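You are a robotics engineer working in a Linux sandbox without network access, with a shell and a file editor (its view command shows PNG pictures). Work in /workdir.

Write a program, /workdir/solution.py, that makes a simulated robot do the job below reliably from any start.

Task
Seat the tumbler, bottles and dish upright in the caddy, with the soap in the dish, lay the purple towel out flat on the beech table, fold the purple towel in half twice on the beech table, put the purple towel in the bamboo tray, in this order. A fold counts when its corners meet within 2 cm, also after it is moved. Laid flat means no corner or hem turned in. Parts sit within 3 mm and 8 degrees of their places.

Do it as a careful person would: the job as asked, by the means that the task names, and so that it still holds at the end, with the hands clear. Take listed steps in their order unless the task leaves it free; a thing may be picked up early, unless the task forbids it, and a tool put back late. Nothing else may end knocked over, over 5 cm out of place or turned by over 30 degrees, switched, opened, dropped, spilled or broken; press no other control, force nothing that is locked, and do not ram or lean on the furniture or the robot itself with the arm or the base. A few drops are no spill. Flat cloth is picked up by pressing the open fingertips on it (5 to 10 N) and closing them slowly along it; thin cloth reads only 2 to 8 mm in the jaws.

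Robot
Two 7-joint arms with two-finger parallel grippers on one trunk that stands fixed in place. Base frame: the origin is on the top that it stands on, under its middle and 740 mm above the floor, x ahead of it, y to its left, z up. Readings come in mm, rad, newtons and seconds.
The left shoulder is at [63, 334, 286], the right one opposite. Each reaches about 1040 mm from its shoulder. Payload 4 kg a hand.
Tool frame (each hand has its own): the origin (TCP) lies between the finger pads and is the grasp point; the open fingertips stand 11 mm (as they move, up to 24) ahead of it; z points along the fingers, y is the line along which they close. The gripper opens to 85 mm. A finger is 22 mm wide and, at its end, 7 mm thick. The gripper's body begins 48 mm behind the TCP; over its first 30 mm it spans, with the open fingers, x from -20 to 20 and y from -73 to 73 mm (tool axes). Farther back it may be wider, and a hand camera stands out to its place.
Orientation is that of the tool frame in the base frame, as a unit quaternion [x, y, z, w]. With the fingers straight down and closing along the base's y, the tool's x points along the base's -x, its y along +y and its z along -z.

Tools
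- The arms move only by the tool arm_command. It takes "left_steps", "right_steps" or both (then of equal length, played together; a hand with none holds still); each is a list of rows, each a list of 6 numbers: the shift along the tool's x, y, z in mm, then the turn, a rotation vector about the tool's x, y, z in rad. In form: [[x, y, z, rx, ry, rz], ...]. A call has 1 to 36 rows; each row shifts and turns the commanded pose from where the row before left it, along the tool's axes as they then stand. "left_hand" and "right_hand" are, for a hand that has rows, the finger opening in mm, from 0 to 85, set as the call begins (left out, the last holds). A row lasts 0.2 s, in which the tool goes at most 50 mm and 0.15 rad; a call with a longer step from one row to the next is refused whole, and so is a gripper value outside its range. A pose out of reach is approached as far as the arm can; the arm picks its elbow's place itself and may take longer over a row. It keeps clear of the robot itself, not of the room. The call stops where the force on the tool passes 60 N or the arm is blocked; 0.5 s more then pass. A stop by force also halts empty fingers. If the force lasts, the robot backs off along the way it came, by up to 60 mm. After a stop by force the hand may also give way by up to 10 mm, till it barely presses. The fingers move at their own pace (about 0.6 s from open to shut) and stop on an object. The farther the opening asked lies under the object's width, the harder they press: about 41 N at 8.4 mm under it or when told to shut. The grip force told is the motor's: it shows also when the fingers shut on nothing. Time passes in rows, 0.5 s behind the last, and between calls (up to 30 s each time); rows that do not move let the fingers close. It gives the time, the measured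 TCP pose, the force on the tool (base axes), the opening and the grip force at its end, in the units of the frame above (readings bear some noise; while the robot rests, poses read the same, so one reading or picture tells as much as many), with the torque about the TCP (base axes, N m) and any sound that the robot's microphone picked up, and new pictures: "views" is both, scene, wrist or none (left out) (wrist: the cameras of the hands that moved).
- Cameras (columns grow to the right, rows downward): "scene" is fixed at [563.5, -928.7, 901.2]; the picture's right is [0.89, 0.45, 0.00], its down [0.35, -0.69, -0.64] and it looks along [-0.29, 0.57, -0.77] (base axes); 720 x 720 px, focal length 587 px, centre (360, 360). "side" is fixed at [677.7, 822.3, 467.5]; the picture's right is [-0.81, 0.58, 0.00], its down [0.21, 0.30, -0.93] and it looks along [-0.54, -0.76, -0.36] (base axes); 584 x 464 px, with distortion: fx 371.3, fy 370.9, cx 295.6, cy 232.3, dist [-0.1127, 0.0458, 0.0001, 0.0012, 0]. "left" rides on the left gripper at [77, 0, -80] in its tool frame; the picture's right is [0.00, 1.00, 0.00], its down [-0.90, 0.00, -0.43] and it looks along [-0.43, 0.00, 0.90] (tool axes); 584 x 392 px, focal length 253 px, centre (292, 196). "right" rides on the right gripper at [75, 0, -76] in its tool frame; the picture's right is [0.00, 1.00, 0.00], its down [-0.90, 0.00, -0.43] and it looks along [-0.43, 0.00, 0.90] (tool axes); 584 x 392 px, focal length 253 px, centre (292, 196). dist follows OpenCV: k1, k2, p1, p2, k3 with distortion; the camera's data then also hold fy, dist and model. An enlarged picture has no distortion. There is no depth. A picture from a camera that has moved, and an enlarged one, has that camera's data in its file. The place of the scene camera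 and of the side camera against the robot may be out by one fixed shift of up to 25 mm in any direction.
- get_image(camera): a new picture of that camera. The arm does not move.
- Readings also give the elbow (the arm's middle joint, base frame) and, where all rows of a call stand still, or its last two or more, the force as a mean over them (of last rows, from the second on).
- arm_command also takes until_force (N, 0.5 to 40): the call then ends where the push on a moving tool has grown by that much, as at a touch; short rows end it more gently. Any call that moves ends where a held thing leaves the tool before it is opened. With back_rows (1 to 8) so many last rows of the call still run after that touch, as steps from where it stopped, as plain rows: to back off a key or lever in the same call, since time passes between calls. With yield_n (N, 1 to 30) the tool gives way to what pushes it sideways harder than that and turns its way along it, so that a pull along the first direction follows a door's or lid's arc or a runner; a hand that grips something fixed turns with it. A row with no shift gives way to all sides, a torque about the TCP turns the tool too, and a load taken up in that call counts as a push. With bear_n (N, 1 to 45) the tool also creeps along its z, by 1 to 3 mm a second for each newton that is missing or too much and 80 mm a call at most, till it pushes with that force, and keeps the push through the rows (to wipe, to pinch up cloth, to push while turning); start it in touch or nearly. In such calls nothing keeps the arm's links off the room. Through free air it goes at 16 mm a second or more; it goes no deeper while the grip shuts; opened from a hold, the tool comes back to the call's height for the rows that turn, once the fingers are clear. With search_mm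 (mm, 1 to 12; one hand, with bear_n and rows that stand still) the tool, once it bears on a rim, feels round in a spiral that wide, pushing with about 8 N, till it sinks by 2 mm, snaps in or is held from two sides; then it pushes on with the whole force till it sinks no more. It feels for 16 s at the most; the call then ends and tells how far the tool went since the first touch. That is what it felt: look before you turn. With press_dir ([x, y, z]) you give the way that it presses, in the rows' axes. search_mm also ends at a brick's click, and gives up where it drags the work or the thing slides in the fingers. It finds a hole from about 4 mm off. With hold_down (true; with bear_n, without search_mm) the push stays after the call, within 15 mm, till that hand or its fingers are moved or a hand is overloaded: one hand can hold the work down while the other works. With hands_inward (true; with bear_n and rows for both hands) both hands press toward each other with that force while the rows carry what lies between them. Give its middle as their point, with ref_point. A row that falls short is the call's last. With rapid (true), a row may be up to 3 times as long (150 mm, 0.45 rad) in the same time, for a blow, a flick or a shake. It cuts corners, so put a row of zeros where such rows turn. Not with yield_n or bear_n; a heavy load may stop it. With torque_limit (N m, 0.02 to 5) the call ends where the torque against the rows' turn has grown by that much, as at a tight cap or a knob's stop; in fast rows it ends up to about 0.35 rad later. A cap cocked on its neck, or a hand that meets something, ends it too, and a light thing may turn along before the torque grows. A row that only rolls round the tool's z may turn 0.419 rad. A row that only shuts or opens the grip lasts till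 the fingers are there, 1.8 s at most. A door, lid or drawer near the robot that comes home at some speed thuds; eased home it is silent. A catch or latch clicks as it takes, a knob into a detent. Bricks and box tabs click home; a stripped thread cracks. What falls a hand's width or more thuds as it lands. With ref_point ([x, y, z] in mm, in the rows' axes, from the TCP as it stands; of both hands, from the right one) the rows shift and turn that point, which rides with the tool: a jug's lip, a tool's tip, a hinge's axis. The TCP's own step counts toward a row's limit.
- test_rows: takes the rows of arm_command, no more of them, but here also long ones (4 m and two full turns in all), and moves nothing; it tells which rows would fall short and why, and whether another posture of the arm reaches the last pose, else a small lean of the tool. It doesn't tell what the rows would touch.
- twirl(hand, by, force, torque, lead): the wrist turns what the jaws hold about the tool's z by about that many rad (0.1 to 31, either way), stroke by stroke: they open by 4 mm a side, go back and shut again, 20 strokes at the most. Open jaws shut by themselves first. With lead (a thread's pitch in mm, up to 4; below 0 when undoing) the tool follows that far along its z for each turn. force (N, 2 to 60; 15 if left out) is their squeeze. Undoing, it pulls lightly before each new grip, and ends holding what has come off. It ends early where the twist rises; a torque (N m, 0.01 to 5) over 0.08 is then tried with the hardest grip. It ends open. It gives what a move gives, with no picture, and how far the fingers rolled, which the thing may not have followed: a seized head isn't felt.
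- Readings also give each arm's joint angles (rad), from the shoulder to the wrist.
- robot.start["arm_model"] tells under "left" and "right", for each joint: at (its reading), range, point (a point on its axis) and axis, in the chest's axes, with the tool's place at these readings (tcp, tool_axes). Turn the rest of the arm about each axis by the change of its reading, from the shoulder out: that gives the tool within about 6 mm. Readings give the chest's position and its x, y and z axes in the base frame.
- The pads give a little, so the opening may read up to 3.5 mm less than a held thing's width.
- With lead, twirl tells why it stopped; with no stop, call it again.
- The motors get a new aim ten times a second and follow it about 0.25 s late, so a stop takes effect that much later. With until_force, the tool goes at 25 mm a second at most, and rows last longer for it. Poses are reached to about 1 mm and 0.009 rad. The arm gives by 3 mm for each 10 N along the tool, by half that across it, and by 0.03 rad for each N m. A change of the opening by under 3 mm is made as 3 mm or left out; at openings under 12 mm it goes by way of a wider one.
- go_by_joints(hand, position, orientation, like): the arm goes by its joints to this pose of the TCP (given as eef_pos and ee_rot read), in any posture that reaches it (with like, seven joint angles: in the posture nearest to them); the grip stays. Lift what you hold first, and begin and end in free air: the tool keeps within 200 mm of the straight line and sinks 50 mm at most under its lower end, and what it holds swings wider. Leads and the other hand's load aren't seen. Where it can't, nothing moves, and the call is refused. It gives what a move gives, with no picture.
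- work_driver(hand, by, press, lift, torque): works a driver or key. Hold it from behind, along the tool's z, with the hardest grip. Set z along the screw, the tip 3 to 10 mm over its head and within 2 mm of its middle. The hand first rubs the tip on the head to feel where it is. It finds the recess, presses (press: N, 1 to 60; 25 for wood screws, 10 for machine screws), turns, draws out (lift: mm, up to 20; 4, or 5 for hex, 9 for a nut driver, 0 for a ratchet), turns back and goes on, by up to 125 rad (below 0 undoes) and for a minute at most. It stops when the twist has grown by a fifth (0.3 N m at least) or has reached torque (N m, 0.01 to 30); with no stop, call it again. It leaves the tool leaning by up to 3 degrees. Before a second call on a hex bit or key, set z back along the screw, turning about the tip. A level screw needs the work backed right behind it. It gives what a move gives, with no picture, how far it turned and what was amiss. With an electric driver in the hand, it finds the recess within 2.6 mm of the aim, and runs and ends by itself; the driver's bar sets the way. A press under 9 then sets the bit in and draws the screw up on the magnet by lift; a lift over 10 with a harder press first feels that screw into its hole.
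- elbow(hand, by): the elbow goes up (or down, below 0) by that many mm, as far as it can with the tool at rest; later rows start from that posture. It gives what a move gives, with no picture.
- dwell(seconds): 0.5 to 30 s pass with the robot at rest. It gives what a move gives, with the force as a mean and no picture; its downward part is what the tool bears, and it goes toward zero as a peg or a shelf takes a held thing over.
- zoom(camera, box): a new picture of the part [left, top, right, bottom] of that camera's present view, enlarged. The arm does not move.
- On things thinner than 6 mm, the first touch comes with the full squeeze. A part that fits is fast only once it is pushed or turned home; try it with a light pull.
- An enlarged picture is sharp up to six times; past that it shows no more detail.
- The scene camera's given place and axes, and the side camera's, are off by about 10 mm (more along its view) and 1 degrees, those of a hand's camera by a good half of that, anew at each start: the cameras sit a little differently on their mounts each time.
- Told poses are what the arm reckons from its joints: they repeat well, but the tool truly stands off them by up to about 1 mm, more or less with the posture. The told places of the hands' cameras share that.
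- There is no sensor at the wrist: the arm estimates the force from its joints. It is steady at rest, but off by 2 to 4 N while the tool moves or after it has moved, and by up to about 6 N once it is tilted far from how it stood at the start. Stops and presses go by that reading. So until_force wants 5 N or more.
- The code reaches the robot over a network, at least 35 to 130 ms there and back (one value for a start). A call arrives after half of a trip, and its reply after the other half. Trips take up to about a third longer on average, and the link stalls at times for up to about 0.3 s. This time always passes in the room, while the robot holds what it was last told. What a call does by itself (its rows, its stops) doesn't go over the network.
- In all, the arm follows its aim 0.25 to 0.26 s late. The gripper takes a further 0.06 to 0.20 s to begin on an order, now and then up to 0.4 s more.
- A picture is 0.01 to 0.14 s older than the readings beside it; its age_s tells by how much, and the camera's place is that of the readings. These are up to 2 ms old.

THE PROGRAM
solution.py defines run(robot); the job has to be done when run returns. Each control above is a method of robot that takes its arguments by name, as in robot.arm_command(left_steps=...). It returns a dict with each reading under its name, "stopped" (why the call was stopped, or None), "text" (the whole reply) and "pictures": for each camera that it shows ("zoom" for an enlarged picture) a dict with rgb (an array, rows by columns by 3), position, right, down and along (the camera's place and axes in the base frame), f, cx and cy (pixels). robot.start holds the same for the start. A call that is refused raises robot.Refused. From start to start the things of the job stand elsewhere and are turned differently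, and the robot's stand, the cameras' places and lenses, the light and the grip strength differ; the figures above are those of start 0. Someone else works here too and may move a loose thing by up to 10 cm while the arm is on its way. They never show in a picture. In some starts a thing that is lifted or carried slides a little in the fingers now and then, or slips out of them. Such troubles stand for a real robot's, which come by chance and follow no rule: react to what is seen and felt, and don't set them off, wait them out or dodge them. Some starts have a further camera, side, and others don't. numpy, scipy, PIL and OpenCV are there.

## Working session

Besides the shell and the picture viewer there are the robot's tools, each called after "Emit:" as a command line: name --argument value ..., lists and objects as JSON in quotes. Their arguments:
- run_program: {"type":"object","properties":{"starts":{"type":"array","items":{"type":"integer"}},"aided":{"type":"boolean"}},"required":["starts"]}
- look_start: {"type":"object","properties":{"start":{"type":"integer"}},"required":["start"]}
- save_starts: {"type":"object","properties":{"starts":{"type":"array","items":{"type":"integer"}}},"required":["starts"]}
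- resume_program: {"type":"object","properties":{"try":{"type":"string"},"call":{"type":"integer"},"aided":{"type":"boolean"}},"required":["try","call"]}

Start 0 reads:
time: 0.0
left_eef_pos: [542.1, -36.6, 302.0]
left_ee_rot: [0.001, 1.0, 0.0, 0.001]
left_contact_force: [0.0, 0.0, 0.0]
left_torque: [0.0, 0.0, 0.0]
left_opening: 85.1
left_grip_force: 0.1
left_joint angles: [0.583, 0.777, -0.19, 0.728, 0.134, 1.646, 2.433]
left_elbow: [308.0, 173.0, 587.0]
right_eef_pos: [220.5, -776.9, 308.6]
right_ee_rot: [0.0, 1.0, 0.0, 0.0]
right_contact_force: [0.0, 0.0, 0.0]
right_torque: [0.0, 0.0, 0.0]
right_opening: 85.1
right_grip_force: 0.0
right_joint angles: [-0.737, 0.469, 0.798, 1.363, -0.332, 1.447, -1.62]
right_elbow: [198.9, -466.1, 659.0]
chest position: [-0.1, -0.0, 285.8]
chest axes: [[1.0, -0.0002, 0.0], [0.0002, 1.0, 0.0], [0.0, 0.0, 1.0]]
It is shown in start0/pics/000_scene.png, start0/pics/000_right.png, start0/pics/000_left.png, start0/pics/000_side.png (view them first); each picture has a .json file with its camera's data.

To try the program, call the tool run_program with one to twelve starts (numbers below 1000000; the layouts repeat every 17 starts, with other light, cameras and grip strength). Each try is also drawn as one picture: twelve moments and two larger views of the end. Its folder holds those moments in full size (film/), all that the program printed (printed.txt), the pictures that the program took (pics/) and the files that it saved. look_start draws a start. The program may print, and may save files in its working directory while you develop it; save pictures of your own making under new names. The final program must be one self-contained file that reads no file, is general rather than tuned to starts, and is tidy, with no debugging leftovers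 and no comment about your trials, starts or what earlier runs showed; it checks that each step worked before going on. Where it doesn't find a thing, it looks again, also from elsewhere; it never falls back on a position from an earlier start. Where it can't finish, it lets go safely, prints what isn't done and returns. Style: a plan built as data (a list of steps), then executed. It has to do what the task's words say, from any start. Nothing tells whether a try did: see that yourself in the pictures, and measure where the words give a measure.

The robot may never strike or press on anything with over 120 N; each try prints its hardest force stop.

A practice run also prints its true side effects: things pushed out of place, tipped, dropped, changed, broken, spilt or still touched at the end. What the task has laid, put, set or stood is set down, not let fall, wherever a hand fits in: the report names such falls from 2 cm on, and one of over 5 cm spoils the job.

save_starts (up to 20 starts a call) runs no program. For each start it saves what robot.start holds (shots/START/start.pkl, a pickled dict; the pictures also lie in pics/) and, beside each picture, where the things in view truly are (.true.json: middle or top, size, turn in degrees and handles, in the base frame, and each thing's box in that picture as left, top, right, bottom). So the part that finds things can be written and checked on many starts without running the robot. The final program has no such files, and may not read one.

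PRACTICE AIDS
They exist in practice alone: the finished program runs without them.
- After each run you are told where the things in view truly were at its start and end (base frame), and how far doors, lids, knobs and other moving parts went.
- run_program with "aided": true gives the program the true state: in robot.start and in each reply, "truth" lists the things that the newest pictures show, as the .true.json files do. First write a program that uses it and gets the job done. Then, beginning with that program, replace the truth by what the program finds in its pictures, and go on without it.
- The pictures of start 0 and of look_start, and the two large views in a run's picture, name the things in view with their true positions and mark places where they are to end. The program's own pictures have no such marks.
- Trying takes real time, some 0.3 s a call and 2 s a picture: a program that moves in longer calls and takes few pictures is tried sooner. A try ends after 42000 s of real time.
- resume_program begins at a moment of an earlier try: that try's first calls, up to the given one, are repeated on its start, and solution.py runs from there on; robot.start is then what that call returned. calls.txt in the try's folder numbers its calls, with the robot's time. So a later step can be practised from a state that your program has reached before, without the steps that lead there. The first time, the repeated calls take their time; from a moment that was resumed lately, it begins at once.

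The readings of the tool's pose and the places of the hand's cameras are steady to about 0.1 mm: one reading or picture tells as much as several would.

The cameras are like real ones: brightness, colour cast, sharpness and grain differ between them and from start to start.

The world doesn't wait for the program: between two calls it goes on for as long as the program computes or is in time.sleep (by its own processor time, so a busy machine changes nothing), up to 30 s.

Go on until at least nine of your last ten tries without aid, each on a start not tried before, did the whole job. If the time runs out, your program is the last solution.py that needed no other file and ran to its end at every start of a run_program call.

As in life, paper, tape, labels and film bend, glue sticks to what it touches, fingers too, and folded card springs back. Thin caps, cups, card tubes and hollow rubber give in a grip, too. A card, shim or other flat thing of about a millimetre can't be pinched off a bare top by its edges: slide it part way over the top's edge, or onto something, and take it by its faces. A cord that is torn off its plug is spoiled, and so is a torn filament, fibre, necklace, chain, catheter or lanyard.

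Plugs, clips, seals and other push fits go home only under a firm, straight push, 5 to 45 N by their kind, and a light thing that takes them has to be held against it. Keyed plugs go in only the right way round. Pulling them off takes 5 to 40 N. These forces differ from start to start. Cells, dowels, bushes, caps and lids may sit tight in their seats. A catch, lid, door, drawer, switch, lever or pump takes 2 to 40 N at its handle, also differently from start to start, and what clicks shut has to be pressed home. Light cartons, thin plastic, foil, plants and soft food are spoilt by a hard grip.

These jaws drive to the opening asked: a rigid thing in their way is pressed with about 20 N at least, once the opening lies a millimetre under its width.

```bash
cd /workdir; ls -laR . | head -50; for f in start0/pics/*.json; do echo $f; cat $f; echo; done; nproc; free -g; python3 -c "import cv2, scipy, numpy, sys; print(cv2.__version__, scipy.__version__, numpy.__version__, sys.version)"; pip list 2>/dev/null
```

```text
.:
total 16
drwxr-xr-x  4 agent agent 4096 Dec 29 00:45 .
drwxr-xr-x 22 root  root  4096 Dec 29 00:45 ..
drwxr-xr-x  2 agent agent 4096 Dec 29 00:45 pics
drwxr-xr-x  3 agent agent 4096 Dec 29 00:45 start0

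./pics:
total 8
drwxr-xr-x 2 agent agent 4096 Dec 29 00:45 .
drwxr-xr-x 4 agent agent 4096 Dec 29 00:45 ..

./start0:
total 12
drwxr-xr-x 3 agent agent 4096 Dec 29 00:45 .
drwxr-xr-x 4 agent agent 4096 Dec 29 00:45 ..
drwxr-xr-x 2 agent agent 4096 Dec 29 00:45 pics

./start0/pics:
total 1804
drwxr-xr-x 2 agent agent   4096 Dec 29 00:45 .
drwxr-xr-x 3 agent agent   4096 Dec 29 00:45 ..
-rw-r--r-- 1 agent agent    194 Jan  1  1970 000_left.json
-rw-r--r-- 1 agent agent 250120 Jan  1  1970 000_left.png
-rw-r--r-- 1 agent agent    194 Jan  1  1970 000_right.json
-rw-r--r-- 1 agent agent 371345 Jan  1  1970 000_right.png
-rw-r--r-- 1 agent agent    194 Jan  1  1970 000_scene.json
-rw-r--r-- 1 agent agent 726715 Jan  1  1970 000_scene.png
-rw-r--r-- 1 agent agent    271 Jan  1  1970 000_side.json
-rw-r--r-- 1 agent agent 466003 Jan  1  1970 000_side.png
start0/pics/000_left.json
{"position": [465.3, -35.9, 381.2], "right": [0.0013, 1.0, -0.0008], "down": [0.9027, -0.0008, 0.4302], "along": [0.4302, -0.0012, -0.9027], "f": 252.9, "cx": 292.0, "cy": 196.0, "age_s": 0.035}
start0/pics/000_right.json
{"position": [145.6, -777.2, 384.8], "right": [-0.001, 1.0, -0.0005], "down": [0.9031, 0.0011, 0.4293], "along": [0.4293, -0.0001, -0.9031], "f": 252.9, "cx": 292.0, "cy": 196.0, "age_s": 0.032}
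start0/pics/000_scene.json
{"position": [563.5, -928.7, 901.2], "right": [0.8923, 0.4515, 0.0], "down": [0.3483, -0.6882, -0.6364], "along": [-0.2874, 0.5679, -0.7713], "f": 587.4, "cx": 360.0, "cy": 360.0, "age_s": 0.09}
start0/pics/000_side.json
{"position": [677.7, 822.3, 467.5], "right": [-0.8116, 0.5842, 0.0], "down": [0.2133, 0.2963, -0.931], "along": [-0.5439, -0.7556, -0.365], "f": 371.3, "cx": 295.6, "cy": 232.3, "fy": 370.9, "dist": [-0.1127, 0.0458, 0.0001, 0.0012, 0], "model": "radial", "age_s": 0.087}
2
               total        used        free      shared  buff/cache   available
Mem:               3           0           3           0           0           3
Swap:              0           0           0
4.12.0 1.16.1 2.3.5 3.13.15 (main, Aug  5 2026, 12:25:43) [GCC 15.3.0]
```

View /workdir/start0/pics/000_scene.png

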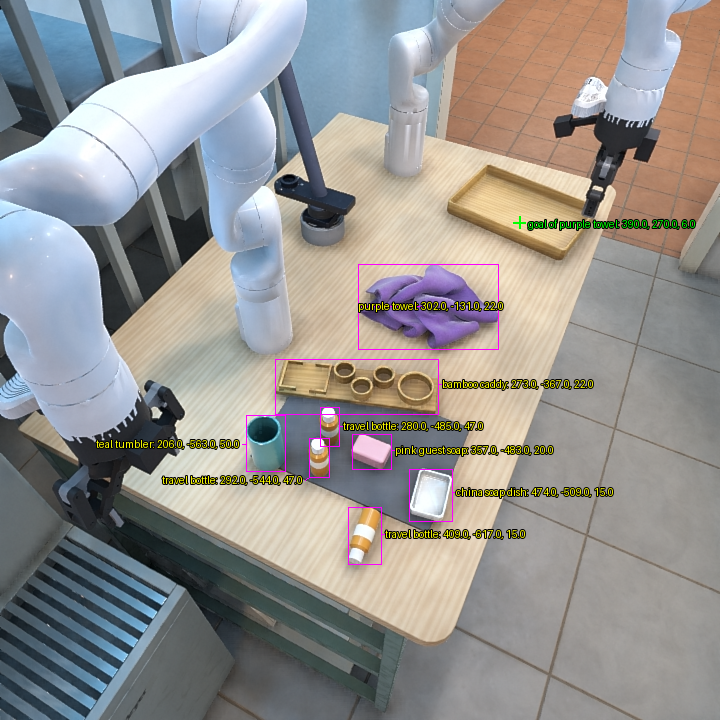

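View /workdir/start0/pics/000_right.png

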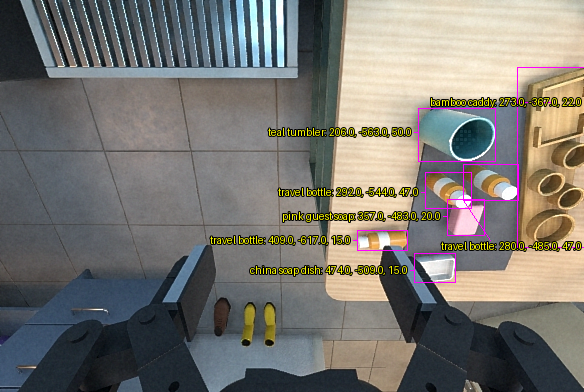

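View /workdir/start0/pics/000_left.png

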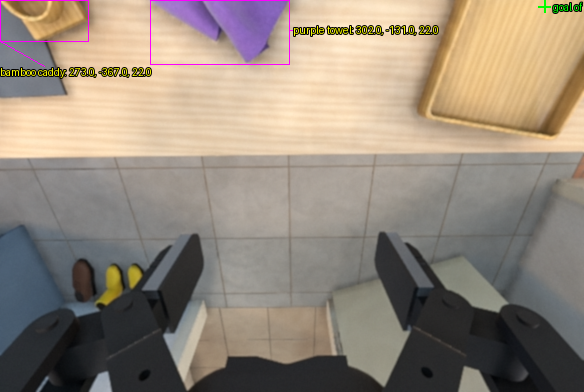

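View /workdir/start0/pics/000_side.png

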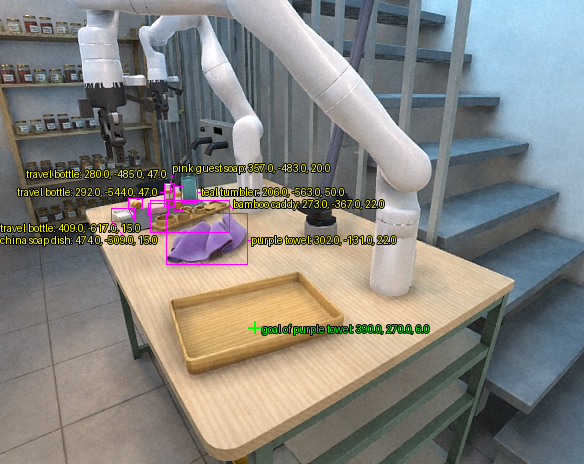

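Emit:
save_starts --starts '[0,1,2,3,4,5,6,7,8,9,10,11,12,13,14,15,16]'

```text
shots/0: start.pkl, pics/000_scene.true.json, pics/000_right.true.json, pics/000_left.true.json, pics/000_side.true.json
shots/1: start.pkl, pics/000_scene.true.json, pics/000_right.true.json, pics/000_left.true.json, pics/000_side.true.json
shots/2: start.pkl, pics/000_scene.true.json, pics/000_right.true.json, pics/000_left.true.json, pics/000_side.true.json
shots/3: start.pkl, pics/000_scene.true.json, pics/000_right.true.json, pics/000_left.true.json, pics/000_side.true.json
shots/4: start.pkl, pics/000_scene.true.json, pics/000_right.true.json, pics/000_left.true.json, pics/000_side.true.json
shots/5: start.pkl, pics/000_scene.true.json, pics/000_right.true.json, pics/000_left.true.json, pics/000_side.true.json
shots/6: start.pkl, pics/000_scene.true.json, pics/000_right.true.json, pics/000_left.true.json, pics/000_side.true.json
shots/7: start.pkl, pics/000_scene.true.json, pics/000_right.true.json, pics/000_left.true.json, pics/000_side.true.json
shots/8: start.pkl, pics/000_scene.true.json, pics/000_right.true.json, pics/000_left.true.json, pics/000_side.true.json
shots/9: start.pkl, pics/000_scene.true.json, pics/000_right.true.json, pics/000_left.true.json, pics/000_side.true.json
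shots/10: start.pkl, pics/000_scene.true.json, pics/000_right.true.json, pics/000_left.true.json, pics/000_side.true.json
shots/11: start.pkl, pics/000_scene.true.json, pics/000_right.true.json, pics/000_left.true.json, pics/000_side.true.json
shots/12: start.pkl, pics/000_scene.true.json, pics/000_right.true.json, pics/000_left.true.json, pics/000_side.true.json
shots/13: start.pkl, pics/000_scene.true.json, pics/000_right.true.json, pics/000_left.true.json, pics/000_side.true.json
shots/14: start.pkl, pics/000_scene.true.json, pics/000_right.true.json, pics/000_left.true.json, pics/000_side.true.json
shots/15: start.pkl, pics/000_scene.true.json, pics/000_right.true.json, pics/000_left.true.json, pics/000_side.true.json
shots/16: start.pkl, pics/000_scene.true.json, pics/000_right.true.json, pics/000_left.true.json, pics/000_side.true.json
```

```bash
cd /workdir; ls shots/0 shots/0/pics; cat shots/0/pics/000_scene.true.json; echo; python3 -c "
import pickle
s=pickle.load(open('shots/0/start.pkl','rb'))
for k,v in s.items():
    if k=='pictures':
        for c,p in v.items(): print(c,{a:(b if a!='rgb' else b.shape) for a,b in p.items()})
    else: print(k,repr(v))
"
python3 -c "
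from PIL import Image
for j in range(0,17,6):
    W=Image.new('RGB',(720*3,720*2))
    for i in range(j,min(j+6,17)):
        W.paste(Image.open(f'shots/{i}/pics/000_scene.png'),((i-j)%3*720,(i-j)//3*720))
    W.save(f'/tmp/m{j}.png')
"
```

```text
shots/0:
pics
start.pkl

shots/0/pics:
000_left.json
000_left.png
000_left.true.json
000_right.json
000_right.png
000_right.true.json
000_scene.json
000_scene.png
000_scene.true.json
000_side.json
000_side.png
000_side.true.json
{"time_s": 0.0, "things": [{"name": "bamboo caddy", "centre": [273.0, -367.0, 22.0], "size": [74.0, 290.0, 32.0], "yaw": -72.0, "tilt": 0, "foot_top_z": [6.0, 38.0], "box": [275, 359, 438, 414]}, {"name": "teal tumbler", "centre": [206.0, -563.0, 50.0], "size": [54.0, 54.0, 88.0], "yaw": -65.0, "tilt": 0, "foot_top_z": [6.0, 94.0], "box": [246, 415, 285, 471]}, {"name": "travel bottle", "centre": [280.0, -485.0, 47.0], "size": [30.0, 30.0, 82.0], "yaw": 92.0, "tilt": 0, "foot_top_z": [6.0, 88.0], "box": [320, 407, 339, 446]}, {"name": "travel bottle", "centre": [292.0, -544.0, 47.0], "size": [30.0, 30.0, 82.0], "yaw": 147.0, "tilt": 0, "foot_top_z": [6.0, 88.0], "box": [309, 438, 329, 477]}, {"name": "travel bottle", "centre": [409.0, -617.0, 15.0], "size": [30.0, 30.0, 82.0], "yaw": -173.0, "tilt": 90, "foot_top_z": [-4.0, 35.0], "box": [348, 507, 381, 564]}, {"name": "china soap dish", "centre": [474.0, -509.0, 15.0], "size": [54.0, 76.0, 18.0], "yaw": 9.0, "tilt": 0, "foot_top_z": [6.0, 24.0], "box": [409, 469, 452, 521]}, {"name": "pink guest soap", "centre": [357.0, -483.0, 20.0], "size": [38.0, 58.0, 28.0], "yaw": 92.0, "tilt": 0, "foot_top_z": [6.0, 34.0], "box": [352, 434, 391, 469]}, {"name": "purple towel", "centre": [302.0, -131.0, 22.0], "corners": [[449.0, -93.0, 3.0], [286.0, -36.0, 45.0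], [189.0, -192.0, 7.0], [365.0, -214.0, 18.0]], "top_z": 70.0, "own_corners": [[408.0, -120.0, 3.0], [247.0, -200.0, 3.0], [180.0, -143.0, 14.0], [431.0, -62.0, 5.0]], "lies_open": 0.25, "box": [358, 264, 498, 349]}, {"name": "beech table", "top": [180.0, -105.0, 0.0], "size": [1190.0, 780.0], "yaw": 90.0}, {"name": "towel tray", "top": [390.0, 270.0, 6.0], "size": [188.0, 288.0], "yaw": 80.0}]}
stopped None
text 'time: 0.0\nleft_eef_pos: [542.1, -36.6, 302.0]\nleft_ee_rot: [0.001, 1.0, 0.0, 0.001]\nleft_contact_force: [0.0, 0.0, 0.0]\nleft_torque: [0.0, 0.0, 0.0]\nleft_opening: 85.1\nleft_grip_force: 0.1\nleft_joint angles: [0.583, 0.777, -0.19, 0.728, 0.134, 1.646, 2.433]\nleft_elbow: [308.0, 173.0, 587.0]\nright_eef_pos: [220.5, -776.9, 308.6]\nright_ee_rot: [0.0, 1.0, 0.0, 0.0]\nright_contact_force: [0.0, 0.0, 0.0]\nright_torque: [0.0, 0.0, 0.0]\nright_opening: 85.1\nright_grip_force: 0.0\nright_joint angles: [-0.737, 0.469, 0.798, 1.363, -0.332, 1.447, -1.62]\nright_elbow: [198.9, -466.1, 659.0]\nchest position: [-0.1, -0.0, 285.8]\nchest axes: [[1.0, -0.0002, 0.0], [0.0002, 1.0, 0.0], [0.0, 0.0, 1.0]]'
time 0.0
left_eef_pos [542.1, -36.6, 302.0]
left_ee_rot [0.001, 1.0, 0.0, 0.001]
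left_contact_force [0.0, 0.0, 0.0]
left_torque [0.0, 0.0, 0.0]
left_opening 85.1
left_grip_force 0.1
left_joint angles [0.583, 0.777, -0.19, 0.728, 0.134, 1.646, 2.433]
left_elbow [308.0, 173.0, 587.0]
right_eef_pos [220.5, -776.9, 308.6]
right_ee_rot [0.0, 1.0, 0.0, 0.0]
right_contact_force [0.0, 0.0, 0.0]
right_torque [0.0, 0.0, 0.0]
right_opening 85.1
right_grip_force 0.0
right_joint angles [-0.737, 0.469, 0.798, 1.363, -0.332, 1.447, -1.62]
right_elbow [198.9, -466.1, 659.0]
chest position [-0.1, -0.0, 285.8]
chest axes [[1.0, -0.0002, 0.0], [0.0002, 1.0, 0.0], [0.0, 0.0, 1.0]]
scene {'position': array([ 563.5, -928.7,  901.2]), 'right': array([0.8923, 0.4515, 0.    ]), 'down': array([ 0.3483, -0.6882, -0.6364]), 'along': array([-0.2874,  0.5679, -0.7713]), 'f': 587.4, 'cx': 360.0, 'cy': 360.0, 'age_s': 0.09, 'rgb': (720, 720, 3)}
right {'position': array([ 145.6, -777.2,  384.8]), 'right': array([-1.e-03,  1.e+00, -5.e-04]), 'down': array([0.9031, 0.0011, 0.4293]), 'along': array([ 4.293e-01, -1.000e-04, -9.031e-01]), 'f': 252.9, 'cx': 292.0, 'cy': 196.0, 'age_s': 0.032, 'rgb': (392, 584, 3)}
left {'position': array([465.3, -35.9, 381.2]), 'right': array([ 1.3e-03,  1.0e+00, -8.0e-04]), 'down': array([ 9.027e-01, -8.000e-04,  4.302e-01]), 'along': array([ 0.4302, -0.0012, -0.9027]), 'f': 252.9, 'cx': 292.0, 'cy': 196.0, 'age_s': 0.035, 'rgb': (392, 584, 3)}
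side {'position': array([677.7, 822.3, 467.5]), 'right': array([-0.8116,  0.5842,  0.    ]), 'down': array([ 0.2133,  0.2963, -0.931 ]), 'along': array([-0.5439, -0.7556, -0.365 ]), 'f': 371.3, 'cx': 295.6, 'cy': 232.3, 'fy': 370.9, 'dist': array([-1.127e-01,  4.580e-02,  1.000e-04,  1.200e-03,  0.000e+00]), 'model': 'radial', 'age_s': 0.087, 'rgb': (464, 584, 3)}
arm_model {'left': {'at': [0.58294, 0.77597, -0.19024, 0.7271, 0.13369, 1.64602, 2.43351], 'range': [[-3.05433, 3.05433], [-2.19911, 2.19911], [-3.05433, 3.05433], [0.03491, 2.53073], [-3.05433, 3.05433], [-2.04204, 2.04204], [-3.05433, 3.05433]], 'point': [[60.0, 330.0, -128.3], [63.0, 334.5, 0.0], [189.5, 258.7, 150.2], [308.4, 172.8, 301.2], [461.9, 32.7, 317.9], [541.9, -36.2, 325.9], [541.9, -36.4, 158.4]], 'axis': [[0.0, 0.0, -1.0], [0.5505, 0.8348, 0.0], [0.5848, -0.3856, 0.7137], [0.6533, 0.7455, -0.1325], [0.7566, -0.6495, 0.076], [0.6514, 0.7588, 0.0003], [0.0009, -0.0003, -1.0]], 'slides': [False, False, False, False, False, False, False], 'tcp': [542.1, -36.5, 16.4], 'tool_axes': [[-1.0, 0.0013, -0.0009], [0.0013, 1.0, -0.0003], [0.0009, -0.0003, -1.0]]}, 'right': {'at': [-0.7374, 0.46862, 0.79831, 1.36258, -0.33196, 1.44635, -1.61949], 'range': [[-3.05433, 3.05433], [-2.19911, 2.19911], [-3.05433, 3.05433], [0.03491, 2.53073], [-3.05433, 3.05433], [-2.04204, 2.04204], [-3.05433, 3.05433]], 'point': [[60.0, -330.0, -128.3], [56.4, -334.0, 0.0], [122.4, -402.6, 187.7], [198.8, -465.9, 373.4], [215.0, -671.9, 345.5], [220.4, -776.9, 332.3], [220.5, -776.9, 164.9]], 'axis': [[0.0, 0.0, 1.0], [0.6723, 0.7402, 0.0], [-0.3344, 0.3037, -0.8922], [0.9422, 0.087, -0.3235], [-0.049, 0.9911, 0.124], [0.9988, 0.0494, -0.0001], [0.0001, 0.0002, 1.0]], 'slides': [False, False, False, False, False, False, False],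 'tcp': [220.5, -777.0, 22.8], 'tool_axes': [[-1.0, -0.0008, 0.0001], [-0.0008, 1.0, -0.0002], [-0.0001, -0.0002, -1.0]]}}
```

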